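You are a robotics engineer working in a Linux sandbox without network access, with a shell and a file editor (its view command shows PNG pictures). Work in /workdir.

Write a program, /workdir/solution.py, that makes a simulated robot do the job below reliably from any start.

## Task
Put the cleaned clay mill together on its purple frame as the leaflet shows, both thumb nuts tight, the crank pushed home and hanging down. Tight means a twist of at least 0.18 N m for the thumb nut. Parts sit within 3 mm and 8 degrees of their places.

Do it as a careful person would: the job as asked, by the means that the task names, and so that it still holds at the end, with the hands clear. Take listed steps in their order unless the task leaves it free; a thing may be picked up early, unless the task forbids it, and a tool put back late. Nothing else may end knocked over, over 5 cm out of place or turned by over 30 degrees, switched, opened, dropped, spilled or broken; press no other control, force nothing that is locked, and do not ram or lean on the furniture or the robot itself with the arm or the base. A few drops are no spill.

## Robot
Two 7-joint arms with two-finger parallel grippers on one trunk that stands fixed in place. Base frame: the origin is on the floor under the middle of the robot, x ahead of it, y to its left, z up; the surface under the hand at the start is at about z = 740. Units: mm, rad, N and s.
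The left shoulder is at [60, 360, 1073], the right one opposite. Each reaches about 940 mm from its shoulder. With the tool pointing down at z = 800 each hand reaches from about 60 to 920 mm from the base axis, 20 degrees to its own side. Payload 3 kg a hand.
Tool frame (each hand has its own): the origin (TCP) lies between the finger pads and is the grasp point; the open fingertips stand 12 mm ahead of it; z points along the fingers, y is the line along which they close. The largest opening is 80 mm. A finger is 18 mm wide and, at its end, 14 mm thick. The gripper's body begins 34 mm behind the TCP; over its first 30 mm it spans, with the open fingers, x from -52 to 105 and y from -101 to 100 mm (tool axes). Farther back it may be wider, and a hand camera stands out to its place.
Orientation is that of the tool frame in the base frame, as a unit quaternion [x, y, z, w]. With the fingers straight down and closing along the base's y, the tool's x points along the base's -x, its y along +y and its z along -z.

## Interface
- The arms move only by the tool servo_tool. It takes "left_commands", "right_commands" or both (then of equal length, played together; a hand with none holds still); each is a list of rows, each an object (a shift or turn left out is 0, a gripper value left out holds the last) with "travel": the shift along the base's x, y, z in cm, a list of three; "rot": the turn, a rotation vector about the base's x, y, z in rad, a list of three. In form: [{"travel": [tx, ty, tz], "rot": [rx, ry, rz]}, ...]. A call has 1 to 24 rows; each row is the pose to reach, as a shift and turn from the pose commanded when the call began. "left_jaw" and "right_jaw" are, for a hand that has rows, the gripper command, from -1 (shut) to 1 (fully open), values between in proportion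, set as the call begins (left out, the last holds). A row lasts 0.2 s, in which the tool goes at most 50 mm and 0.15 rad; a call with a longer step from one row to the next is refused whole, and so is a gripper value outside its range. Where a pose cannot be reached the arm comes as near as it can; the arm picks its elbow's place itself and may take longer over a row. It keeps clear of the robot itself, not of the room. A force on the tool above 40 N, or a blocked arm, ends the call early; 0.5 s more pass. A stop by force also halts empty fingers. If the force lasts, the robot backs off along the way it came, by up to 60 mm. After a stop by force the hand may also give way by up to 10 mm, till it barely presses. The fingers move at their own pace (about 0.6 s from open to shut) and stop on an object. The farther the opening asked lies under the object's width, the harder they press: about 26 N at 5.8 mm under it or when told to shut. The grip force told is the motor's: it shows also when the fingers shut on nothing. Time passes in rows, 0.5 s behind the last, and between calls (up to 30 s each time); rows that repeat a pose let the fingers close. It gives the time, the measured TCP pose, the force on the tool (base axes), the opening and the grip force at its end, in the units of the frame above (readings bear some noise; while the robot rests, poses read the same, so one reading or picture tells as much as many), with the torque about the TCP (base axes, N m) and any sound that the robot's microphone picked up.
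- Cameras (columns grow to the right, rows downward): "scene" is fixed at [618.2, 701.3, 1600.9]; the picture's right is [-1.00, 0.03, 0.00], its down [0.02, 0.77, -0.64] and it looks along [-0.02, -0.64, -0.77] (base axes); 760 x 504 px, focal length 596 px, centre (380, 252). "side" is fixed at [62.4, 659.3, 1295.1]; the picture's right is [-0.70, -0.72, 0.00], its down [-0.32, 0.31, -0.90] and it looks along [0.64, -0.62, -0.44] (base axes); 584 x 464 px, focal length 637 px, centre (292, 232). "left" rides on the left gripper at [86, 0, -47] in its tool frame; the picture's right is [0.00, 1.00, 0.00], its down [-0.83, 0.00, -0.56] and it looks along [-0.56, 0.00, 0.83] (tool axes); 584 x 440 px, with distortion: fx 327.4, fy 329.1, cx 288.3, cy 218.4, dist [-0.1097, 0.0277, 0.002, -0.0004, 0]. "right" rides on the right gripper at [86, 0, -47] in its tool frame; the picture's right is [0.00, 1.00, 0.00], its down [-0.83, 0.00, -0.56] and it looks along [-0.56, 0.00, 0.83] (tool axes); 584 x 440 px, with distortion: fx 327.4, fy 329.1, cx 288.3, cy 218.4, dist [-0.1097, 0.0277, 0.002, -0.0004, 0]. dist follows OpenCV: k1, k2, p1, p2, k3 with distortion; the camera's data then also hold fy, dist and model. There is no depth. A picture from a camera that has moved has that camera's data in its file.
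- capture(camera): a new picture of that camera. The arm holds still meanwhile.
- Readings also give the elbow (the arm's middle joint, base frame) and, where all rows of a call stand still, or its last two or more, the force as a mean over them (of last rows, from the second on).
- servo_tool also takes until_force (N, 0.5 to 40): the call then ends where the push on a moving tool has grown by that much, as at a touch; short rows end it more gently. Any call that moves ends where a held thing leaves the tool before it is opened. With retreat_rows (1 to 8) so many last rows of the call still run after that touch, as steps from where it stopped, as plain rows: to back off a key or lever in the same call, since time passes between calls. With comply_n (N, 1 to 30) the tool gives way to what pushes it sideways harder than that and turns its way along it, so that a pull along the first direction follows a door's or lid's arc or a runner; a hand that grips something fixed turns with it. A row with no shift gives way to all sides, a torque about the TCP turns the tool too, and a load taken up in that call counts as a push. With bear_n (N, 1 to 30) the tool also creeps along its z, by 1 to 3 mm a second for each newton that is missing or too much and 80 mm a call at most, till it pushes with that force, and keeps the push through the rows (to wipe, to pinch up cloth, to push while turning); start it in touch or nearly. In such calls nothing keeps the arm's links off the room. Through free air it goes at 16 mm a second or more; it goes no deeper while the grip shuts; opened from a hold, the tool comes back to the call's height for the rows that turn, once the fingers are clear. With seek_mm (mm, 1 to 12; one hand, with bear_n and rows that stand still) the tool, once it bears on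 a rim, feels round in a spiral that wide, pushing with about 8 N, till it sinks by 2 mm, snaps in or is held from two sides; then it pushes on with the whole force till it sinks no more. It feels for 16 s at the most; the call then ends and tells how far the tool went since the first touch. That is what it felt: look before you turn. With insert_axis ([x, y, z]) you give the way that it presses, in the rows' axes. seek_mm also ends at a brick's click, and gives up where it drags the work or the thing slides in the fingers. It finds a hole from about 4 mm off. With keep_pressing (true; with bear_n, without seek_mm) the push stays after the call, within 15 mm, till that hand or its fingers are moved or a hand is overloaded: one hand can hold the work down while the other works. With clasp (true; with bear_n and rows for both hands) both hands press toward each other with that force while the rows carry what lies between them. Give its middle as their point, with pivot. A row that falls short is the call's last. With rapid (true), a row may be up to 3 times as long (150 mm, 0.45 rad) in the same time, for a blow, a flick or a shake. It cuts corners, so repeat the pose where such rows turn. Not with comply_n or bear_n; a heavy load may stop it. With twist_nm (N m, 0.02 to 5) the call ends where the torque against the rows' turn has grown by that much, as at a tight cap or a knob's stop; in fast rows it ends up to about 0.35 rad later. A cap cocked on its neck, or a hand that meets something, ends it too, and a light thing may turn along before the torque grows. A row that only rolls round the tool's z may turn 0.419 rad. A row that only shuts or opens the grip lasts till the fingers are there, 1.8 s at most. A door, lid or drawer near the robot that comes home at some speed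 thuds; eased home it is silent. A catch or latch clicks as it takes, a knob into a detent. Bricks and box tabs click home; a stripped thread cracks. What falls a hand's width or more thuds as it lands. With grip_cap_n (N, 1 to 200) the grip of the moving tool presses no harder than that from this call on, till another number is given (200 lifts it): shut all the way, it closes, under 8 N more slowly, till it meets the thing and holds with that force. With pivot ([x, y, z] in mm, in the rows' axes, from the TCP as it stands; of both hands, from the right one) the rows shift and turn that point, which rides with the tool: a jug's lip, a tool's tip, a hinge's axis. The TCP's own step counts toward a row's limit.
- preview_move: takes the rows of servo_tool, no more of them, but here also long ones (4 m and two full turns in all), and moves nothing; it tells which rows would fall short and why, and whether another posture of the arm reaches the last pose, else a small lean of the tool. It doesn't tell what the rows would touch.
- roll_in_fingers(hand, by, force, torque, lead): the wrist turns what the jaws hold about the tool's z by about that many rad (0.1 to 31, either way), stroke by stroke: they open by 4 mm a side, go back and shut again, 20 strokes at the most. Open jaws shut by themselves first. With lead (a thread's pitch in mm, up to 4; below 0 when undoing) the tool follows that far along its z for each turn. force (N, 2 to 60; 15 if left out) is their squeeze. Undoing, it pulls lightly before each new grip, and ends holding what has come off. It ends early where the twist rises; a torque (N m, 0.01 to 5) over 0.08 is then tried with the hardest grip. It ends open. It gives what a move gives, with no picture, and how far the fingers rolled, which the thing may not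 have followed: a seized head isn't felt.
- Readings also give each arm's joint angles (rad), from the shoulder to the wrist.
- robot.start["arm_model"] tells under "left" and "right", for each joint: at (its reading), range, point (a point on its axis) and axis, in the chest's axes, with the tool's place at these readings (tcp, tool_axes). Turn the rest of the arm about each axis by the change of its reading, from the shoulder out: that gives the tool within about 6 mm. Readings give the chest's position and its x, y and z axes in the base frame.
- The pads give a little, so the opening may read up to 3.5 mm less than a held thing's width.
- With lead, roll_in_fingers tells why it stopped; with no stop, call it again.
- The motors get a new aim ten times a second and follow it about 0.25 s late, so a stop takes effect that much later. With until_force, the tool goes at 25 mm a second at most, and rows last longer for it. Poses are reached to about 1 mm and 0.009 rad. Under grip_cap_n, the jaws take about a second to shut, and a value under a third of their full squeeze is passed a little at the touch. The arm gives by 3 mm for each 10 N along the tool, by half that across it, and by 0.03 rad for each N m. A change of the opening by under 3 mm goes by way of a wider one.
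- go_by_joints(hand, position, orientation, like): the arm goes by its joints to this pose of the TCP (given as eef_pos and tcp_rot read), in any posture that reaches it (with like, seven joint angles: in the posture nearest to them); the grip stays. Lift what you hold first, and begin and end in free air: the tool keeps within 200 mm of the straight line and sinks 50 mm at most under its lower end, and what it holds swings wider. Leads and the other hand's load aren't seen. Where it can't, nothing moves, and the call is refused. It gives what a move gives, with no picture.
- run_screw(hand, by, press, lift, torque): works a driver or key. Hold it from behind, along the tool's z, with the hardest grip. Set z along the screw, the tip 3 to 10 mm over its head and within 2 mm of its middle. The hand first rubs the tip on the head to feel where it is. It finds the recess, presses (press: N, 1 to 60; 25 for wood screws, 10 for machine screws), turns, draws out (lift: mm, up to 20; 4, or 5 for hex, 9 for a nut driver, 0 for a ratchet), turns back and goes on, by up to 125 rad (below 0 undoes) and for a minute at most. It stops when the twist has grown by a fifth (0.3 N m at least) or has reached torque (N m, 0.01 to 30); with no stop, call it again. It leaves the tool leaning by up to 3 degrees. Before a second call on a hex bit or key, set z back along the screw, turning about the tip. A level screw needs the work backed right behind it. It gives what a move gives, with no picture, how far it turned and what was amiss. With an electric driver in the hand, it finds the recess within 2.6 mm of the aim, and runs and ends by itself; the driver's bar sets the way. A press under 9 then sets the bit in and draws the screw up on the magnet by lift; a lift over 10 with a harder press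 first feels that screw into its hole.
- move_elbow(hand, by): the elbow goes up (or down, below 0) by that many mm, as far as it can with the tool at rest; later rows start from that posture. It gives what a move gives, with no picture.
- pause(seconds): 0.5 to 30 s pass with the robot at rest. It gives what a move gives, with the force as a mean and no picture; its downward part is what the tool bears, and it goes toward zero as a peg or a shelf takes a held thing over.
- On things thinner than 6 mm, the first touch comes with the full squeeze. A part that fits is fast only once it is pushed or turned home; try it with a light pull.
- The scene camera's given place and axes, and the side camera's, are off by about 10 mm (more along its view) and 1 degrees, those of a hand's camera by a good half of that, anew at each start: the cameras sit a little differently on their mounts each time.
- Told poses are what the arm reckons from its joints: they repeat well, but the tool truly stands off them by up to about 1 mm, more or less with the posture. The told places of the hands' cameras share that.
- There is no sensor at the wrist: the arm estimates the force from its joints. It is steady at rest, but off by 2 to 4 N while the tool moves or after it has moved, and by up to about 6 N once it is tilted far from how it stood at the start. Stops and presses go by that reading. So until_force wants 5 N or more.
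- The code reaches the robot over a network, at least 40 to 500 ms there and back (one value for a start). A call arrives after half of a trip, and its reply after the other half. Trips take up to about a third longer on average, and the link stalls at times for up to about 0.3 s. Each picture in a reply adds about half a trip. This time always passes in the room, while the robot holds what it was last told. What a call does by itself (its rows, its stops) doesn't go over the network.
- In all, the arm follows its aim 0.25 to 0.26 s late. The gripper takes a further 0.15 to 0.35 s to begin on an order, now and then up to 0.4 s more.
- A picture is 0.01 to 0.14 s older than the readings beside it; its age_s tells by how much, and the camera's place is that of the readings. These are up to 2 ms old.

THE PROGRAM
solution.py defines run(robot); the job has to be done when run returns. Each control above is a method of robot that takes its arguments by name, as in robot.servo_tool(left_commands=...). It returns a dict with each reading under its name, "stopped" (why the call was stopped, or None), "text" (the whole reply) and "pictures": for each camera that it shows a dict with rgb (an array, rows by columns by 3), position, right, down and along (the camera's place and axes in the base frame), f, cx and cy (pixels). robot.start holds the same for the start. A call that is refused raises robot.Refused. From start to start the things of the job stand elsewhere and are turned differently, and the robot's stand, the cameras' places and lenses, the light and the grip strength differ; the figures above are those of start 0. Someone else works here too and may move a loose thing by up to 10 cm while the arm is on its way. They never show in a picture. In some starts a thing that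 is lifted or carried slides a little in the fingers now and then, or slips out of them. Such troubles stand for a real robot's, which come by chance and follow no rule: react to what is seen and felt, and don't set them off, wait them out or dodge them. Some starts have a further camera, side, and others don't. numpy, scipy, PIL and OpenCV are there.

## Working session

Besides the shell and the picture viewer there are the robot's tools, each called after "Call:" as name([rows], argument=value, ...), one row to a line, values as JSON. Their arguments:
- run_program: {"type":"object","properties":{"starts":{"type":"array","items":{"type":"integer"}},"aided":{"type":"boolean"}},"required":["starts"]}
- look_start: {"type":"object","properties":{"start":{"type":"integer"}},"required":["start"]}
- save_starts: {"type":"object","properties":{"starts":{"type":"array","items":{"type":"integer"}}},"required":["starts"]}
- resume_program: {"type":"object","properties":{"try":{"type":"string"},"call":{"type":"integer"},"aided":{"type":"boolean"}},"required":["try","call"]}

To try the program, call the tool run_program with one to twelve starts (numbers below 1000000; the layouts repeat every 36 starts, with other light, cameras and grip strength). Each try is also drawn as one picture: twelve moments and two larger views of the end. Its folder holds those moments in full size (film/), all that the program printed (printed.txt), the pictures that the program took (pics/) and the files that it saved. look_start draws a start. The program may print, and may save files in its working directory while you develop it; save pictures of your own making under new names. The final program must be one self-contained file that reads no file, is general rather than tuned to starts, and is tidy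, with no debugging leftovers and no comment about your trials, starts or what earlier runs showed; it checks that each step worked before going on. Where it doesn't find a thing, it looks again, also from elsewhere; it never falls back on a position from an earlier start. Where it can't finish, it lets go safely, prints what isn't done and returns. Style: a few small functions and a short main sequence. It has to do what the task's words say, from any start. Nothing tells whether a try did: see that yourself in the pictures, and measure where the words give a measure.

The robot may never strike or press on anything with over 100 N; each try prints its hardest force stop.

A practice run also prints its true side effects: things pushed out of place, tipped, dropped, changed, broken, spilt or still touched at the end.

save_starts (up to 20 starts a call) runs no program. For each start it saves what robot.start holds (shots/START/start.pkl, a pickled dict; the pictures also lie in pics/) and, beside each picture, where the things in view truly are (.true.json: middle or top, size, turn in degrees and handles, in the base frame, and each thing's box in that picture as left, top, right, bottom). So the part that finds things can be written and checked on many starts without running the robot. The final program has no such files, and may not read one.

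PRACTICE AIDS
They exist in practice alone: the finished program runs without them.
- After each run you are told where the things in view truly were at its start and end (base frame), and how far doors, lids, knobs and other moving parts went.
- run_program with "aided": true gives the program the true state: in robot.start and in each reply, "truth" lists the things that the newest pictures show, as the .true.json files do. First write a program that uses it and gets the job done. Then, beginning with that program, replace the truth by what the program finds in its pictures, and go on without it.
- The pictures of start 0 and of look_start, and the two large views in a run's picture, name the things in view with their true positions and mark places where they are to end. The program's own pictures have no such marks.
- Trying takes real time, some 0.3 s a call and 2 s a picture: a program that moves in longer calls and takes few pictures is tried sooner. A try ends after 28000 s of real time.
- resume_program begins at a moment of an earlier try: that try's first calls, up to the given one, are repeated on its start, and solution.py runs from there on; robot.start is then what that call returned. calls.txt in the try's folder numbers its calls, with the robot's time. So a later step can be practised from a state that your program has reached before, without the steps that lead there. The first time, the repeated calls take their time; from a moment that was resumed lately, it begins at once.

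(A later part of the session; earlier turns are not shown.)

View /workdir/tmp/a.png

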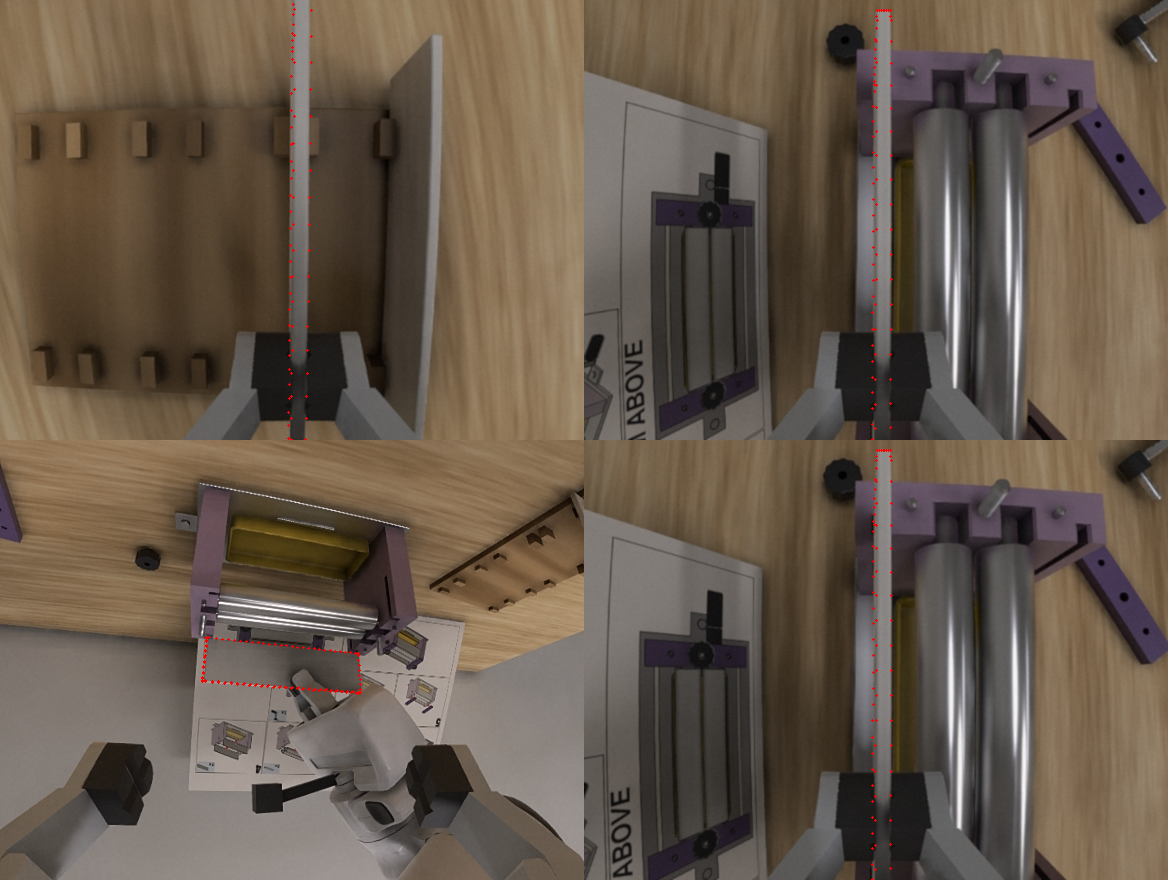

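```bash
cd /workdir && wc -l src/*.py && cat src/a_*.py src/b_*.py
```

```text
  199 src/a_geometry.py
   51 src/b_things.py
  287 src/c_vision.py
  217 src/d_arm.py
  276 src/e_workplace.py
  190 src/f_grips.py
  179 src/g_handling.py
  209 src/h_steps.py
   80 src/y_debug.py
   36 src/z_drop.py
   21 src/z_survey_test.py
   28 src/z_try.py
   52 src/z_try012.py
 1825 total
import heapq
import itertools
from collections import namedtuple
from contextlib import suppress
from functools import cached_property

import cv2
import numpy as np
from scipy.ndimage import binary_erosion
from scipy.spatial import cKDTree
from scipy.spatial.transform import Rotation

X, Y, Z = np.eye(3)
RANDOM = np.random.default_rng(0)


# ---------------------------------------------------------------- poses (4 x 4, mm)

def shift(x=0.0, y=0.0, z=0.0):
    pose = np.eye(4)
    pose[:3, 3] = x, y, z
    return pose


def turn(axis, degrees):
    return twist([0, 0, 0, *(np.radians(degrees) * np.asarray(axis))])


def twist(six):
    """The pose given by a shift and a rotation vector."""
    pose = shift(*six[:3])
    pose[:3, :3] = cv2.Rodrigues(np.array(six[3:], float))[0]
    return pose


def inverse(pose):
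    back = np.eye(4)
    back[:3, :3] = pose[:3, :3].T
    back[:3, 3] = -pose[:3, 3] @ pose[:3, :3]
    return back


def apply(pose, points):
    return np.asarray(points, float) @ pose[:3, :3].T + pose[:3, 3]


def unit(vector):
    return vector / (np.linalg.norm(vector, axis=-1, keepdims=True) + 1e-12)


def ramp(value, low, high):
    return np.clip((value - low) / (high - low), 0, 1)


def gap(start, end):
    """The shift and the rotation vector, in base axes, that lead from one pose to another."""
    return end[:3, 3] - start[:3, 3], Rotation.from_matrix(end[:3, :3] @ start[:3, :3].T).as_rotvec()


def between(start, end, share):
    travel, rot = gap(start, end)
    return twist([*(start[:3, 3] + share * travel), *(share * rot)]) @ shift(*-start[:3, 3]) @ start


def pivoted(pose, change, axes):
    """A pose after a change that is given in other axes."""
    return axes @ change @ inverse(axes) @ pose


# ---------------------------------------------------------------- shapes

def box(x, y, z):
    """A box from three ranges; a single number stands for plus and minus that much."""
    return np.array([sorted(r) if np.ndim(r) else (-r, r) for r in (x, y, z)], float).T


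def circle(centre, axis, radius, count):
    """Points on a circle, and their tangents."""
    u = unit(np.cross(axis, X if abs(axis[0]) < 0.9 else Y))
    angles = np.linspace(0, 2 * np.pi, count, endpoint=False)[:, None]
    spokes = np.cos(angles) * u + np.sin(angles) * np.cross(axis, u)
    return centre + radius * spokes, np.cross(axis, spokes)


def along(start, end, pitch, least=1):
    count = max(least, int(np.linalg.norm(np.subtract(end, start)) / pitch))
    return start + np.subtract(end, start) * (np.arange(count)[:, None] + 0.5) / count


def distance_to_boxes(points, boxes):
    """Signed distance from points to the nearest of some boxes."""
    points, nearest = np.moveaxis(points, -1, 0).copy(), np.inf
    for low, high in boxes:
        x, y, z = (np.maximum(a - p, p - b) for p, a, b in zip(points, low, high))
        outside = np.sqrt(sum(np.maximum(beyond, 0) ** 2 for beyond in (x, y, z)))
        nearest = np.minimum(nearest, outside + np.minimum(np.maximum(np.maximum(x, y), z), 0))
    return nearest


def lowest(boxes, pose):
    return (np.asarray(boxes) * pose[2, :3]).min(1).sum(1).min() + pose[2, 3]


def distance_to_line(points, start, end):
    way = end - start
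    return np.linalg.norm(points - start - np.outer(np.clip((points - start) @ way / (way @ way), 0, 1), way), axis=1)


class Shape:
    """A rigid thing made of boxes and rods (start, end, radius), with rings (centre, normal, radius) on its faces.

    sharp picks the box edges that show in pictures; with a colour, only the outline of that colour counts.
    """

    def __init__(self, boxes=(), rods=(), rings=(), pitch=3.0, least=1, sharp=None, colour=None):
        self.boxes = np.reshape(boxes, (-1, 2, 3))
        self.rods = [(np.array(a, float), np.array(b, float), r) for a, b, r in rods]
        self.rings = [(np.array(c, float), np.array(n, float), r) for c, n, r in rings]
        self.pitch, self.colour = pitch, colour
        points, tangents = self._box_edges(least)
        keep = sharp(points, tangents) if sharp else slice(None)
        self.edges = points[keep], tangents[keep]
        self.solids = [np.array(list(itertools.product(*b.T))) for b in self.boxes]
        self.solids += [np.vstack([circle(c, unit(b - a), r, 16)[0] for c in (a, b)]) for a, b, r in self.rods]
        self.bounds = np.array([(solid.min(0), solid.max(0)) for solid in self.solids])
        self.hulls = [np.vstack([solid] + [along(p, q, 12) for p, q in self._struts(solid)]) for solid in self.solids]

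    @staticmethod
    def _struts(solid):
        if len(solid) > 8:
            return zip(*np.split(solid, 2))
        return [(p, q) for p, q in itertools.combinations(solid, 2) if (p != q).sum() == 1]

    def _box_edges(self, least):
        points, tangents = [np.zeros((0, 3))], [np.zeros((0, 3))]
        for corners, axis, i, j in itertools.product(self.boxes, range(3), (0, 1), (0, 1)):
            t, u, v = np.roll(np.eye(3), -axis, axis=0)
            foot = corners[i] * u + corners[j] * v
            line = along(foot + corners[0] * t, foot + corners[1] * t, self.pitch, least)
            around = line[:, None, None] + 0.1 * np.array([u + v, u - v, v - u, -u - v])[:, None]
            filled = ((around > self.boxes[:, 0]) & (around < self.boxes[:, 1])).all(3).any(2).sum(1)
            points.append(line[filled == 1])
            tangents.append(np.tile(t, (len(points[-1]), 1)))
        return np.vstack(points), np.vstack(tangents)

    @cached_property
    def skin(self):
        """Points all over the surface."""
        points = []
        for low, high in self.boxes:
            pitch = max(6, (high - low).max() / 25)
            grid = np.array(list(itertools.product(*(np.linspace(a, b, int((b - a) / pitch) + 2)
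                                                     for a, b in zip(low, high)))))
            points.append(grid[((grid == low) | (grid == high)).any(1)])
        for start, end, radius in self.rods:
            points += [circle(centre, unit(end - start), radius, int(4 + 2 * radius))[0]
                       for centre in (start, *along(start, end, 8), end)]
        return np.vstack(points)

    def apart(self, one, other):
        """How far the shape's corners are from each other, at the most, in two poses."""
        corners = np.vstack(self.solids)
        return np.linalg.norm(apply(one, corners) - apply(other, corners), axis=1).max()

    def hides(self, points, eye, grow=-0.3):
        """Which of the points this shape, grown by so much, covers from the eye."""
        rays = eye - points + 1e-9
        low = (self.boxes[:, 0] - grow - points[:, None]) / rays[:, None]
        high = (self.boxes[:, 1] + grow - points[:, None]) / rays[:, None]
        enter, leave = np.minimum(low, high).max(2), np.maximum(low, high).min(2)
        hidden = (np.maximum(enter, 0) < np.minimum(leave, 1)).any(1)
        for start, end, radius in self.rods:
            axis, length = unit(end - start), np.linalg.norm(end - start)
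            height, climb = (points - start) @ axis, rays @ axis
            off, drift = points - start - np.outer(height, axis), rays - np.outer(climb, axis)
            a, b = (drift ** 2).sum(1), (off * drift).sum(1)
            root = np.sqrt(np.maximum(b * b - a * ((off ** 2).sum(1) - (radius + grow) ** 2), 0))
            caps = np.array([-grow - height, length + grow - height]) / climb
            enter = np.maximum((-b - root) / a, caps.min(0))
            leave = np.minimum((-b + root) / a, caps.max(0))
            hidden |= np.maximum(enter, 0) < np.minimum(leave, 1)
        return hidden

    def outline(self, eye):
        """Points and tangents of the edges that show from the eye."""
        pieces = [self.edges]
        for start, end, radius in self.rods:
            axis = unit(end - start)
            pieces += [circle(cap, axis, radius, max(12, int(6.3 * radius / self.pitch))) for cap in (start, end)]
            out = eye - start - axis * ((eye - start) @ axis)
            near = radius / np.linalg.norm(out)
            for side in (-1, 1) if near < 1 else ():
                rim = radius * (near * unit(out) + side * np.sqrt(1 - near ** 2) * np.cross(axis, unit(out)))
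                line = along(start + rim, end + rim, self.pitch)
                pieces.append((line, np.tile(axis, (len(line), 1))))
        pieces += [circle(c, n, r, 12) for c, n, r in self.rings if unit(eye - c) @ n > 0.3]
        points, tangents = (np.vstack(p) for p in zip(*pieces))
        seen = ~self.hides(points, eye)
        return points[seen], tangents[seen]


# ---------------------------------------------------------------- the mill
# Its axes: x across the rollers, y along them and away from the crank, z up from the table.

TABLE = 740.0
CHEEK_TOP = 105.6
AXLE = 90.4
STUD_Y, STUD_TOP = 87.7, 124.5


def cheek_boxes(side):
    """One cheek with its two roller pockets and two scraper slots, all a little wider at the top."""
    pieces = [((0, 6.7), 76.75, CHEEK_TOP - 3), ((20.3, 39.6), 76.75, CHEEK_TOP - 3), ((44.1, 51.85), 76.75, CHEEK_TOP - 3),
              ((6.7, 20.3), 76.75, 84), ((39.6, 44.1), 76.75, 60), ((5.6, 21.4), 90.6, CHEEK_TOP),
              ((38.5, 45.2), 84.65, CHEEK_TOP)]
    half = [box(x, (y, 98.8), (6, top)) for x, y, top in pieces]
    half += [box(x, (76.75, 98.8), (CHEEK_TOP - 3, CHEEK_TOP)) for x in ((0, 5.6), (21.4, 38.5), (45.2, 51.85))]
    return [np.sort(one * (mirror, side, 1), axis=0) for one in half for mirror in (-1, 1)]


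def unchamfered(points, _):
    return (points[:, 2] > 7) & ~((abs(points[:, 2] - CHEEK_TOP + 3) < 2.9) & (abs(points[:, 0]) < 50))


BASE = box(54, 104, (0, 6))
FRAME = Shape(cheek_boxes(-1) + cheek_boxes(1) + [BASE], sharp=unchamfered)
CHEEKS = Shape([box(51.85, (76.75 * s, 98.8 * s), (6, CHEEK_TOP)) for s in (-1, 1)])
PLATE = Shape([BASE, box(11, 125, (0, 7))])
FRAME_BULK = Shape([*CHEEKS.boxes, *PLATE.boxes],
                   [((0, STUD_Y * s, CHEEK_TOP), (0, STUD_Y * s, STUD_TOP), 3) for s in (-1, 1)])
LEAFLET = Shape([box((0, 300), 210, (-2, 0))], pitch=8)
LEAFLET_LEAN = shift(z=3.5) @ turn(Y, -60)
LEAFLET_BULK = Shape([box((0, 300), 210, (-40, 0)), box((60, 150), 210, (-160, 0))], pitch=40)

REST = Shape([box(106, 70, (0, 6)), box(106, (45, 66), (0, 18)), box(106, (-66, -45), (0, 18))], pitch=40)

TRAY = Shape([box(28.3, 71.9, (6.5, 8.6)), box(27.2, 70.8, (-8.6, 6.5))], colour="yellow",
             sharp=lambda points, _: (abs(points[:, 0]) < 24) | (abs(points[:, 1]) < 67))
TRAY.skin = TRAY.skin[distance_to_boxes(TRAY.skin, [box(26, 69, (-7, 9))]) > 0]
ROLLER = Shape(rods=[((0, -75, 0), (0, 75, 0), 12.35), ((0, -90, 0), (0, 90, 0), 6.3)], pitch=2)
SCRAPER = Shape([box(1.9, 83.8, 22.5)], pitch=6, least=8)
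COVER = Shape([box(51.8, 10.85, 4.85)], pitch=2,
              rings=[((x, 0, 5 * s), s * Z, r) for s in (-1, 1) for x, r in ((-30, 2.8), (0, 3.7), (30, 2.8))])
NUT = Shape(rods=[((0, 0, -3), (0, 0, 7.8), 13.4), ((0, 0, -7.8), (0, 0, -2), 8)],
            rings=[((0, 0, 8 * s), s * Z, 3.2) for s in (-1, 1)], pitch=2)
CRANK = Shape([box(5.8, (-12.8, -6.2), (-64.5, 0))], pitch=2,
              rods=[((0, 0, 0), (0, 23, 0), 2.6), ((0, -15.7, 0), (0, 0, 0), 8.9), ((0, -52, -60), (0, -17, -60), 8.5)])
LOOKALIKES = {colour: {FRAME: of_frame, **{shape: [shape] for shape in (LEAFLET_BULK, *whole)}}
              for colour, of_frame, whole in (("yellow", [], []), ("purple", [CHEEKS], [COVER]), ("black", [], [NUT, CRANK]),
                                              ("grey", [PLATE], [ROLLER, SCRAPER, NUT, CRANK]))}
```

```bash
cd /workdir && cat src/c_*.py src/d_*.py
```

```text
# ---------------------------------------------------------------- pictures

CAMERA_IN_TOOL = shift(85.8, 0, -47.4) @ turn(Y, -34.19) @ turn(Z, 90)
LUMA_CHROMA = np.float32([[0.299, 0.587, 0.114], [-0.25, -0.5, 0.75], [0.75, -0.63, -0.12]])
WOOD = np.array([0.14, -0.27, 4.8])
CELL = 2.0
TABLE_GRID = np.dstack(np.meshgrid(np.arange(300, 1100, CELL), np.arange(-660, 560, CELL), indexing="ij"))
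WITHIN_REACH = (np.linalg.norm(abs(TABLE_GRID) - (60, 360), axis=2) < 930) & (TABLE_GRID[..., 1] < 500)


def fingers(opening):
    spans = ((0, 14.5, (-4.5, 12)), (3, 22, (-14, -4.5)), (8, 27, (-34, -14)))
    return [box(9, (s * (opening / 2 + a), s * (opening / 2 + b)), z) for s in (-1, 1) for a, b, z in spans]


class View:
    """One picture of a hand camera, placed by the arm's calibration as it stands."""

    def __init__(self, arm, picture):
        self.arm, self.rgb, self.fingers = arm, np.asarray(picture["rgb"]), Shape(fingers(arm.opening), pitch=30)
        self.told = shift(*picture["position"])
        axes = np.transpose([picture["right"], picture["down"], picture["along"]])
        self.told[:3, :3] = Rotation.from_matrix(axes).as_matrix()
        self.focal = np.array([picture["f"], picture.get("fy", picture["f"])])
        self.centre = np.array([picture["cx"], picture["cy"]])
        self.lens = [float(k) for k in picture.get("dist", np.zeros(5))]
        self.offset = (arm.tool - self.told @ inverse(CAMERA_IN_TOOL))[:3, 3]
        self.correction = np.eye(4)

    @property
    def tool(self):
        return self.correction @ shift(*self.arm.bias[:3]) @ self.told @ shift(*self.arm.bias[3:]) @ inverse(CAMERA_IN_TOOL)

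    @property
    def pose(self):
        return self.tool @ CAMERA_IN_TOOL @ self.arm.mount

    def pixels(self, points):
        """Pixels of points that are given in the camera's axes."""
        x, y, depth = np.moveaxis(points, -1, 0)
        depth = np.maximum(depth, np.hypot(x, y) / 2 + 1e-3)
        x, y = x / depth, y / depth
        k1, k2, p1, p2, k3 = self.lens
        r = x * x + y * y
        gain = 1 + r * (k1 + r * (k2 + r * k3))
        bent = [x * gain + 2 * p1 * x * y + p2 * (r + 2 * x * x), y * gain + 2 * p2 * x * y + p1 * (r + 2 * y * y)]
        return np.stack(bent, -1) * self.focal + self.centre

    def project(self, points):
        return self.pixels(np.float32(apply(inverse(self.pose), points)))

    @cached_property
    def tone(self):
        return cv2.GaussianBlur(self.rgb.astype(np.float32), (0, 0), 0.6) @ LUMA_CHROMA.T

    @cached_property
    def colours(self):
        """How much (0 to 255) each pixel looks like each material, with the table's wood as the white balance."""
        logs = np.log(cv2.GaussianBlur(self.rgb.astype(np.float32), (0, 0), 0.9) + 8)
        tints = np.dstack([logs[..., 0] - logs[..., 1], logs[..., 2] - logs[..., 1], logs.mean(2)])
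        some, wood = tints[::4, ::4].reshape(-1, 3), WOOD
        for spread in (0.14, 0.08):
            like = some[(abs(some[:, :2] - wood[:2]) < spread).all(1)]
            wood = np.median(like, axis=0) if len(like) > 0.1 * len(some) else wood
        red, blue, light = np.moveaxis(tints - np.float32(wood), 2, 0)
        purple = ramp(blue + 1.7 * red, 0.12, 0.28) * ramp(blue, 0.18, 0.3)
        green = ramp(-red, 0.22, 0.28)
        grey = ramp(blue - red, 0.1, 0.24) * (1 - purple) * (1 - green)
        ridge = ramp(cv2.morphologyEx(light, cv2.MORPH_TOPHAT, np.ones((15, 15))), 0.08, 0.25)
        shares = {"purple": purple, "yellow": ramp(-blue, 0.2, 0.4), "grey": grey, "bright line": ridge * grey ** 0.5,
                  "black": grey * ramp(-light, 0.3, 0.55), "not wood": ramp(abs(blue - red), 0.14, 0.26)}
        return {colour: np.uint8(share * 255) for colour, share in shares.items()}

    def shows(self, colour):
        return self.colours[colour] / np.float32(255)

    def silhouette(self, shape, in_camera, grow=0):
        mask = np.zeros(self.rgb.shape[:2], np.uint8)
        for hull in shape.hulls:
            points = apply(in_camera, hull)
            pixels = self.pixels(points[points[:, 2] > 5])
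            if len(pixels) > 2:
                cv2.fillConvexPoly(mask, cv2.convexHull(np.int32(pixels * 8)), 1, shift=3)
        return cv2.dilate(mask, np.ones((2 * grow + 1,) * 2, np.uint8))

    def open_sight(self, screens=(), colour=None):
        """1 where neither the fingers show nor any of the screens (shape, pose), or any that might pass for the colour."""
        own = self.silhouette(self.fingers, inverse(CAMERA_IN_TOOL @ self.arm.mount),
                              3 if self.arm.frame is not None else 25)
        for shape, pose in screens:
            for piece in [shape] if colour is None else LOOKALIKES[colour].get(shape, ()):
                own |= self.silhouette(piece, inverse(self.pose) @ pose, 2)
        return np.pad(1 - np.float32(own[3:-3, 3:-3]), 3)

    def sees(self, points, screens):
        return (sample(self.open_sight(), self.project(points)) > 0.99) & ~covered(points, self.pose[:3, 3], screens)

    def edges_in_sight(self, shape, pose, screens):
        return self.sees(apply(pose, shape.outline((inverse(pose) @ self.pose)[:3, 3])[0]), screens).sum()

    def find_edges(self, pixels, normals, reach, colour=None):
        """Offset along each normal to the likeliest edge (or to where the colour ends), and a trust in it."""
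        steps = np.arange(-max(reach, 5) - 1.5, max(reach, 5) + 1.6, 0.5)
        across = pixels[:, None] + steps[:, None] * normals[:, None]
        image = self.shows(colour) if colour else self.tone
        profile = np.mean([sample(image, across + s * normals[:, None, ::-1] * (1, -1), cv2.INTER_CUBIC,
                                  cv2.BORDER_REPLICATE) for s in (-1.5, 0, 1.5)], axis=0)
        slope = profile[:, :-2] - profile[:, 2:]
        slope = 30 * np.maximum(slope, 0) if colour else np.linalg.norm(slope, axis=2)
        before, here, after, steps = slope[:, :-2], slope[:, 1:-1], slope[:, 2:], steps[2:-2]
        peaks = here * ((here > before) & (here >= after))
        best = np.arange(len(pixels)), (peaks * np.exp(-0.7 * (steps / reach) ** 2) * (abs(steps) <= reach)).argmax(1)
        nudge = 0.25 * (after - before)[best] / np.maximum((2 * here - before - after)[best], 1e-3)
        return steps[best[1]] + np.clip(nudge, -0.25, 0.25), ramp(peaks[best] - np.quantile(here, 0.3, axis=1), 1.5, 7.5)


def sample(image, pixels, blend=cv2.INTER_LINEAR, border=cv2.BORDER_CONSTANT):
    if pixels.ndim == 2:
        return sample(image, pixels[None], blend, border)[0] if len(pixels) else np.zeros(0)
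    return cv2.remap(image, np.float32(pixels), None, blend, borderMode=border)


# ---------------------------------------------------------------- fitting shapes to pictures

def covered(points, eye, screens, grow=-0.3):
    """Which of the points one of the screens (shape, pose) hides from the eye."""
    hidden = np.zeros(len(points), bool)
    for shape, pose in screens:
        hidden |= shape.hides(apply(inverse(pose), points), apply(inverse(pose), eye), grow)
    return hidden


def match_edges(view, shape, in_camera, reach, colour, screens):
    """Pairs the shape's edge points with lines in the picture: points, normals, their offsets, trust."""
    points, tangents = shape.outline(inverse(in_camera)[:3, 3])
    pixels = view.pixels(apply(in_camera, points))
    normals = unit(view.pixels(apply(in_camera, points + 0.1 * tangents)) - pixels)[:, ::-1] * (1, -1)
    keep = view.sees(apply(view.pose @ in_camera, points), screens)
    if colour:
        body = np.float32(view.silhouette(shape, in_camera))
        outward = np.round(sample(body, pixels - 2.5 * normals) - sample(body, pixels + 2.5 * normals))
        normals, keep = normals * outward[:, None], keep & (outward != 0)
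    points, pixels, normals = points[keep], pixels[keep], normals[keep]
    offsets, trust = view.find_edges(pixels, normals, reach, colour) if keep.any() else np.zeros((2, 0))
    return points, normals, (pixels * normals).sum(1) + offsets, trust


def fit(views, in_camera, spread, stages, screens=()):
    """Finds the numbers x for which in_camera(x, view) lays a shape on the pictures' edges.

    spread is how far from zero each may be expected; a stage is (shape, reach in pixels, colour or None).
    Returns x and the share of the edges that the pictures bear out.
    """
    spread = np.asarray(spread, float)
    x = np.zeros(len(spread))

    def misfit(x):
        return np.concatenate([(view.pixels(apply(in_camera(x * spread, view), points)) * normals).sum(1) - offsets
                               for view, (points, normals, offsets, _) in zip(views, matches)])

    for shape, reach, colour in stages:
        matches = [match_edges(view, shape, in_camera(x * spread, view), reach, colour or shape.colour, screens)
                   for view in views]
        trust = np.concatenate([match[3] for match in matches])
        if len(trust) < 12:
            return x * spread, 0.0
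        start, errors = x, misfit(x)
        slopes = np.transpose([(misfit(x + 1e-3 * step) - errors) / 1e-3 for step in np.eye(len(x))])
        for width in np.geomspace(reach / 1.5, reach / 5, 6):
            weighted = slopes.T * trust / (width ** 2 + (errors + slopes @ (x - start)) ** 2) / 4
            x = start - np.linalg.solve(weighted @ slopes + np.eye(len(x)), weighted @ errors + start)
    return x * spread, np.mean(ramp(-abs(misfit(x)), -1.6, -0.8) * trust ** 0.5)


def refine(views, shape, pose, spread, stages, screens=(), about=None):
    """Fits a shape's pose. spread is three lengths and three angles in degrees, in the axes of about."""
    about = shift(*pose[:3, 3]) if about is None else about
    eyes, rest = {view: inverse(view.pose) @ about for view in views}, inverse(about) @ pose
    x, support = fit(views, lambda x, view: eyes[view] @ twist(x) @ rest, [*spread[:3], *np.radians(spread[3:])],
                     [(shape, *stage) for stage in stages], screens)
    return about @ twist(x) @ rest, support


def filled(views, shape, pose, colour, screens, unseen=0.0):
    """How much of the shape has the colour, as far as the views can tell; unseen is the answer where they cannot."""
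    points, shown = apply(pose, shape.skin), []
    for view in views:
        pixels = view.project(points[view.sees(points, screens)])
        telling = sample(view.open_sight(screens, colour), pixels) > 0.99
        shown.extend(sample(cv2.dilate(view.shows(colour), np.ones((5, 5))), pixels[telling]))
    return np.mean(shown + [unseen] * (12 - len(shown)))


def table_layer(height):
    return np.dstack([TABLE_GRID, np.full(TABLE_GRID.shape[:2], TABLE + height)])


def table_maps(view, colour, heights, screens):
    """Seen from above: where the colour shows at all these heights, and how well each place is seen."""
    layers = [table_layer(height) for height in heights]
    pixels = [view.project(layer) for layer in layers]
    sight = view.open_sight(screens)
    rays = view.pose[:3, 3] - layers[0]
    detail = rays[..., 2] / np.linalg.norm(rays, axis=2) ** 3 * 500 ** 2
    return (np.min([sample(view.shows(colour), p) for p in pixels], axis=0),
            np.min([sample(sight, p) for p in pixels], axis=0) * np.float32(ramp(detail, 0.1, 2)))


def footprint(shape, pose, half):
    """The shape seen from above, on a square of table cells round the origin."""
    mask = np.zeros((2 * half + 1,) * 2, np.uint8)
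    for solid in shape.solids:
        corners = apply(pose, solid)[:, 1::-1] / CELL + half
        cv2.fillConvexPoly(mask, cv2.convexHull(np.int32(corners * 8)), 1, shift=3)
    return mask


def search(views, shape, lie, colour, heights, yaws, screens=(), count=1):
    """The likeliest poses, with their scores, of a shape that lies on the table in the given way."""
    maps = [table_maps(view, colour, heights, screens) for view in views]
    shown = sum(m * seen for m, seen in maps) / (sum(seen for _, seen in maps) + 0.02)
    half = int((np.linalg.norm(apply(lie, np.vstack(shape.solids))[:, :2], axis=1).max() + 18) / CELL)
    best, turned = np.full(shown.shape, -1.0), np.zeros(shown.shape)
    for yaw in yaws:
        body = footprint(shape, turn(Z, yaw) @ lie, half)
        ring = abs(cv2.distanceTransform(1 - body, cv2.DIST_L2, 3) * CELL - 12) <= 4
        score = cv2.filter2D(shown, -1, body / body.sum() - ring / ring.sum(), borderType=cv2.BORDER_CONSTANT)
        turned[score > best] = yaw
        best = np.maximum(best, score) * WITHIN_REACH
    found = []
    for _ in range(count):
        cell = np.unravel_index(best.argmax(), best.shape)
        found.append((shift(*TABLE_GRID[cell], TABLE) @ turn(Z, turned[cell]) @ lie, best[cell]))
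        near = apply(inverse(found[-1][0]), table_layer(lie[2, 3]))
        best[distance_to_boxes(near, shape.bounds) < 16] = -1
    return found


def rummage(views, shape, colour, near, screens):
    """The likeliest poses of a shape that lies anyhow, anywhere round a point: those that the colour fills in all views."""
    random, images = np.random.default_rng(0), []
    for view in views:
        patches = cv2.morphologyEx(view.shows(colour), cv2.MORPH_TOPHAT, np.ones((91, 91))) * view.open_sight(screens, colour)
        images.append(cv2.GaussianBlur(np.maximum(patches - 0.4, -0.4 * view.open_sight(screens)), (0, 0), 1.5))

    def evidence(points):
        shown = np.array([sample(image, view.project(points)) for view, image in zip(views, images)])
        agreed = np.maximum(shown, 0).mean(0) ** 2 / 0.6 + np.minimum(shown, 0).mean(0)
        return np.where(points[..., 2] > TABLE - 1, agreed, -0.4)

    def score(sixes):
        turned = Rotation.from_rotvec(sixes[:, 3:]).as_matrix() @ skin.T
        return evidence(turned.swapaxes(1, 2) + sixes[:, None, :3]).mean(1)

    skin = random.permutation(shape.skin)[:80]
    spots = random.uniform((-260, -260, 0), (260, 260, 150), (800, 500, 3)) + (*near[:2], TABLE)
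    spots = spots.reshape(-1, 3)[np.argsort(-evidence(spots), axis=None)[np.int32(random.random(12000) ** 2 * 500)]]
    turns = Rotation.random(len(spots), random_state=0)
    sixes = np.c_[spots - turns.apply(random.choice(skin, len(spots)) * 0.7), turns.as_rotvec()]
    for count, step in ((800, 8), (400, 4), (150, 2), (60, 0.7)):
        sixes = sixes[np.argsort(-score(sixes))[:count]]
        scores = score(sixes)
        for _ in range(40):
            tried = sixes + random.normal(0, step, sixes.shape) * (1, 1, 1, 0.03, 0.03, 0.03) * random.random(sixes.shape)
            better = np.maximum(score(tried), scores)
            sixes, scores = np.where((better > scores)[:, None], tried, sixes), better
    return [twist(six) for six in sixes[np.argsort(-scores)[:48:4]]]


def clutter(views, screens):
    """Points on whatever else stands on the table: where no view sees through to the wood."""
    floor, layers = table_layer(0), np.array([table_layer(height)[::4, ::4].copy() for height in range(0, 170, 12)])
    seen, open_floor, open_air = 0, False, False
    for view in views:
        sight, pixels = view.open_sight(screens), view.project(floor)
        wood = (1 - cv2.dilate(view.shows("not wood"), np.ones((3, 3)))) * sight
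        seen += sample(sight, pixels)
        open_floor |= sample(wood, pixels) > 0.5
        open_air |= np.array([sample(wood, view.project(layer)) for layer in layers]) > 0.5
    solid = ~open_floor & (seen > 0.99)
    for shape, pose in screens:
        solid[solid] = distance_to_boxes(apply(inverse(pose), floor[solid]), shape.bounds) > 12
    solid = cv2.morphologyEx(np.uint8(solid), cv2.MORPH_OPEN, np.ones((7, 7)))[::4, ::4] > 0
    standing = np.logical_and.accumulate(solid & ~open_air)
    return layers[standing & ~binary_erosion(standing, border_value=1)] + 8 * Z


# ---------------------------------------------------------------- the arms

DOWN = turn(Y, 180)
ROW_TIME = 0.2
PAD = 3.6
HAND = [([box(17, 94, (-102, -34)), box(17, 101, (-96, -42)), box(22, 60, (-102, -55)), box(31, 31, (-108, -85)),
          box(5, (-103, -45), (-125, -85)), box((-52, -20), 17, (-81, -44))], np.eye(4)),
        ([box(12, (-5, 18), (-28, -3)), box(6, (18, 75), (-22, -2))], CAMERA_IN_TOOL),
        ([box((0, 90), 29, (-130, -100))], turn(Z, 45)),
        *(([box(41, 17, (-150, -104)), box(17, 41, (-150, -104))], turn(Z, angle)) for angle in (0, 45))]


class Trouble(Exception):
    """A step did not work."""


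def hand_pose(point, yaw=0.0, pitch=0.0, roll=0.0):
    """Fingers down, the camera looking towards yaw; pitch swings the fingers that way, roll to its left."""
    return shift(*point) @ turn(Z, yaw) @ turn(X, roll) @ turn(Y, -pitch) @ DOWN


def looking(point, distance, yaw, dip):
    """The tool pose whose camera looks at the point from that far, dip degrees below level."""
    eye = hand_pose((0, 0, 0), yaw, 55.8 - dip) @ CAMERA_IN_TOOL
    eye[:3, 3] = point - distance * eye[:3, 2]
    return eye @ inverse(CAMERA_IN_TOOL)


class Arm:
    """One arm with its hand and camera. readings is shared by both arms.

    aim is the pose last commanded, frame the mill's pose as this arm has it, held the pose of the part in the tool's axes.
    misses counts how often that part has failed to go in since it was taken.
    unrest is how much chance may sway the choice of its moves, so that a mishap does not simply repeat itself.
    """

    def __init__(self, robot, name, readings):
        self.robot, self.name, self.readings = robot, name, readings
        self.inward = 1 if name == "right" else -1
        self.model = {key: np.array(value) for key, value in readings["arm_model"][name].items()}
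        self.chest = shift(*readings["chest position"])
        self.chest[:3, :3] = np.transpose(readings["chest axes"])
        self.mount, self.bias = np.eye(4), np.zeros(6)
        self.aim = self.tool
        self.frame, self.unrest, self.misses = None, 0, 0
        self.part = self.grip = self.held = None

    @property
    def tool(self):
        pose = shift(*self.readings[self.name + "_eef_pos"])
        pose[:3, :3] = Rotation.from_quat(self.readings[self.name + "_tcp_rot"]).as_matrix()
        return pose

    @property
    def opening(self):
        return self.readings[self.name + "_opening"]

    @property
    def torque(self):
        """About the vertical."""
        return self.readings[self.name + "_wrist_torque"][2]

    @property
    def empty(self):
        return self.opening < 1.2

    @property
    def loads(self):
        return [(self.part.kind.shape, self.held)] if self.part else []

    def skin(self, tool, opening=None):
        """Points on the hand and wrist at a tool pose."""
        wrist = Shape(fingers(opening or self.opening), [(-150 * Z, -250 * Z, 52)])
        return apply(tool, np.vstack([wrist.skin] + [apply(pose, Shape(boxes, pitch=99).skin) for boxes, pose in HAND]))

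    def look(self):
        return View(self, self.robot.capture(camera=self.name)["pictures"][self.name])

    def call(self, control, **options):
        try:
            self.readings.update(control(**options))
        except self.robot.Refused as refusal:
            raise Trouble(f"the {self.name} arm refused to move: {refusal}") from None
        self.aim = self.tool
        return self.readings

    def servo(self, poses, opening=None, **options):
        """Plays one call's worth of poses; returns why it ended early, or None."""
        options[self.name + "_commands"] = [{"travel": (travel / 10).tolist(), "rot": rot.tolist()}
                                            for travel, rot in (gap(self.aim, pose) for pose in poses)]
        if opening is not None:
            options[self.name + "_jaw"] = float(np.clip(opening / 40 - 1, -1, 1))
        reply = self.call(self.robot.servo_tool, **options)
        short = "out of reach" in reply["text"] or self.distance(poses[-1]) > 9
        stopped = reply["stopped"] or ("out of reach" if short else None)
        self.aim = self.tool if stopped else poses[-1]
        return stopped

    def roll(self, **options):
        """Turns what the fingers hold, stroke by stroke; returns why that ended, or None."""
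        return self.call(self.robot.roll_in_fingers, hand=self.name, **options)["stopped"]

    def raise_elbow(self):
        """Brings the elbow back up where it has sagged to a side."""
        if abs(self.readings[self.name + "_joint angles"][2]) > 0.4:
            with suppress(Trouble):
                self.call(self.robot.move_elbow, hand=self.name, by=100)

    def unwind(self, goal):
        """Goes to a pose by the joints, into the arm's usual posture."""
        self.call(self.robot.go_by_joints, hand=self.name, position=goal[:3, 3].tolist(),
                  orientation=Rotation.from_matrix(goal[:3, :3]).as_quat().tolist(), like=self.postures([goal])[0][0].tolist())

    def set_jaws(self, opening, **options):
        self.servo([self.aim] * 5, opening, **options)

    def distance(self, pose):
        return np.linalg.norm(pose[:3, 3] - self.tool[:3, 3])

    def heading(self, pose):
        """Splits an orientation into a yaw, within what the wrist can turn, and a lean."""
        sideways = np.cross(-Z, pose[:3, 2])
        lean = unit(sideways) * np.arctan2(np.linalg.norm(sideways), -pose[2, 2])
        ahead = twist([0, 0, 0, *-lean])[:3, :3] @ -pose[:3, 0]
        middle = 70 * self.inward
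        return (np.degrees(np.arctan2(ahead[1], ahead[0])) - middle + 180) % 360 - 180 + middle, lean

    def line(self, start, end, speed=200.0):
        """Poses, a row apart, along the straight way between two poses."""
        (yaw0, lean0), (yaw1, lean1) = self.heading(start), self.heading(end)
        travel = end[:3, 3] - start[:3, 3]
        swing = np.radians(abs(yaw1 - yaw0)) + np.linalg.norm(lean1 - lean0)
        count = int(max(np.linalg.norm(travel) / (speed * ROW_TIME), swing / 0.13)) + 1
        return [twist([*(start[:3, 3] + t * travel), *(lean0 + t * (lean1 - lean0))])
                @ turn(Z, yaw0 + t * (yaw1 - yaw0)) @ DOWN for t in np.arange(1, count + 1) / count]

    def follow(self, path, **options):
        """Moves through the poses; returns why it was stopped, or None."""
        for first in range(0, len(path), 23):
            poses = path[first:first + 23]
            stopped = self.servo(poses + poses[-1:], **options)
            if stopped:
                return stopped
        return None

    def move(self, *goals, speed=200.0, opening=None):
        """Moves straight from goal to goal through free air, where the readings also correct the aim."""
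        path = [pose for start, end in zip((self.aim, *goals), goals) for pose in (*self.line(start, end, speed), end)]
        stopped = self.follow(path[:-1], opening=opening)
        self.aim = between(self.aim, self.tool, 0.25 if self.distance(self.aim) < 2.5 else 1)
        return stopped

    def feel(self, goal, force=8.0, speed=25.0):
        """Moves gently till the goal, or till a touch that a second try bears out; returns how much of the way is left."""
        if self.follow(self.line(self.aim, goal, speed), until_force=force) and self.distance(goal) > 2:
            self.follow(self.line(self.aim, goal, 12), until_force=force + 2)
        return self.distance(goal)

    def joints_at(self, angles):
        """For many postures at once: the tool poses, and a point on and the direction of each joint's axis."""
        chain = np.tile(self.chest, (len(angles), 1, 1))
        points, axes = [], []
        for point, axis, change in zip(self.model["point"], unit(self.model["axis"]), (angles - self.model["at"]).T):
            points.append(chain[:, :3, :3] @ point + chain[:, :3, 3])
            axes.append(chain[:, :3, :3] @ axis)
            link = np.tile(np.eye(4), (len(angles), 1, 1))
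            link[:, :3, :3] = Rotation.from_rotvec(np.outer(change, axis)).as_matrix()
            link[:, :3, 3] = point - link[:, :3, :3] @ point
            chain = chain @ link
        tool = shift(*self.model["tcp"])
        tool[:3, :3] = self.model["tool_axes"].T
        return chain @ tool, np.stack(points, 1), np.stack(axes, 1)

    def postures(self, goals):
        """Joint angles for many tool poses, and how far (rad) each stays from a limit; below zero if out of reach."""
        goals = np.asarray(goals)
        low, high = self.model["range"].T.copy()
        low[3:6], high[4] = (0.55, -1.7, -0.45), 1.7
        home = self.model["at"]
        angles = np.tile(home, (len(goals), 1))
        angles[:, 6] += np.radians([self.heading(goal)[0] for goal in goals]) * np.sign(self.model["axis"][6, 2])
        for _ in range(18):
            tools, points, axes = self.joints_at(angles)
            errors = np.c_[(goals[:, :3, 3] - tools[:, :3, 3]) / 400,
                           Rotation.from_matrix(goals[:, :3, :3] @ tools[:, :3, :3].swapaxes(1, 2)).as_rotvec()]
            slopes = np.dstack([np.cross(axes, tools[:, None, :3, 3] - points) / 400, axes])
            steps = slopes @ np.linalg.solve(slopes.swapaxes(1, 2) @ slopes + 3e-4 * np.eye(6), errors[..., None])
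            steps = steps[..., 0] / np.maximum(abs(steps).max(1) / 0.35, 1)
            angles = np.clip(angles + steps, low, high)
        spare = np.minimum(angles - low, high - angles).min(1)
        return angles, np.where(abs(errors).max(1) < 0.003, spare, -1)

    def room(self, poses, openings, cloud, loads=()):
        """For each tool pose: the arm's distance from a cloud of points, and from its joints' limits.

        Both are below zero where the pose is out of reach, the first also where the hand would be in the table.
        """
        angles, spare = self.postures(poses)
        _, joints, axes = self.joints_at(angles)
        room, openings = np.full(len(poses), -30.0), np.broadcast_to(openings, len(poses))
        for i in np.flatnonzero(spare >= 0):
            pieces = [(fingers(openings[i]), np.eye(4), 0), *((boxes, pose, 1.5) for boxes, pose in HAND),
                      *((shape.bounds, pose, 0) for shape, pose in loads)]
            if min(lowest(boxes, poses[i] @ pose) - 2 * margin for boxes, pose, margin in pieces[:4]) < TABLE:
                continue
            points = apply(inverse(poses[i]), cloud)
            near = points[(abs(points + 55 * Z) < (140, 130, 110)).all(1)]
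            elbow, wrist, across = joints[i, 3], joints[i, 5], axes[i, 5]
            forearm = [wrist + 28 * across, wrist - 75 * across, (wrist + elbow) / 2 - 20 * across, elbow]
            links = [(*apply(poses[i], [-160 * Z, -235 * Z]), 52), *zip(forearm, forearm[1:], (63, 63, 80))]
            tall = cloud[cloud[:, 2] > min(min(a[2], b[2]) - radius for a, b, radius in links) - 25]
            room[i] = min([distance_to_boxes(apply(inverse(pose), near), boxes).min(initial=25) - margin
                           for boxes, pose, margin in pieces]
                          + [distance_to_line(tall, a, b).min(initial=200) - radius for a, b, radius in links])
        return room, spare
```

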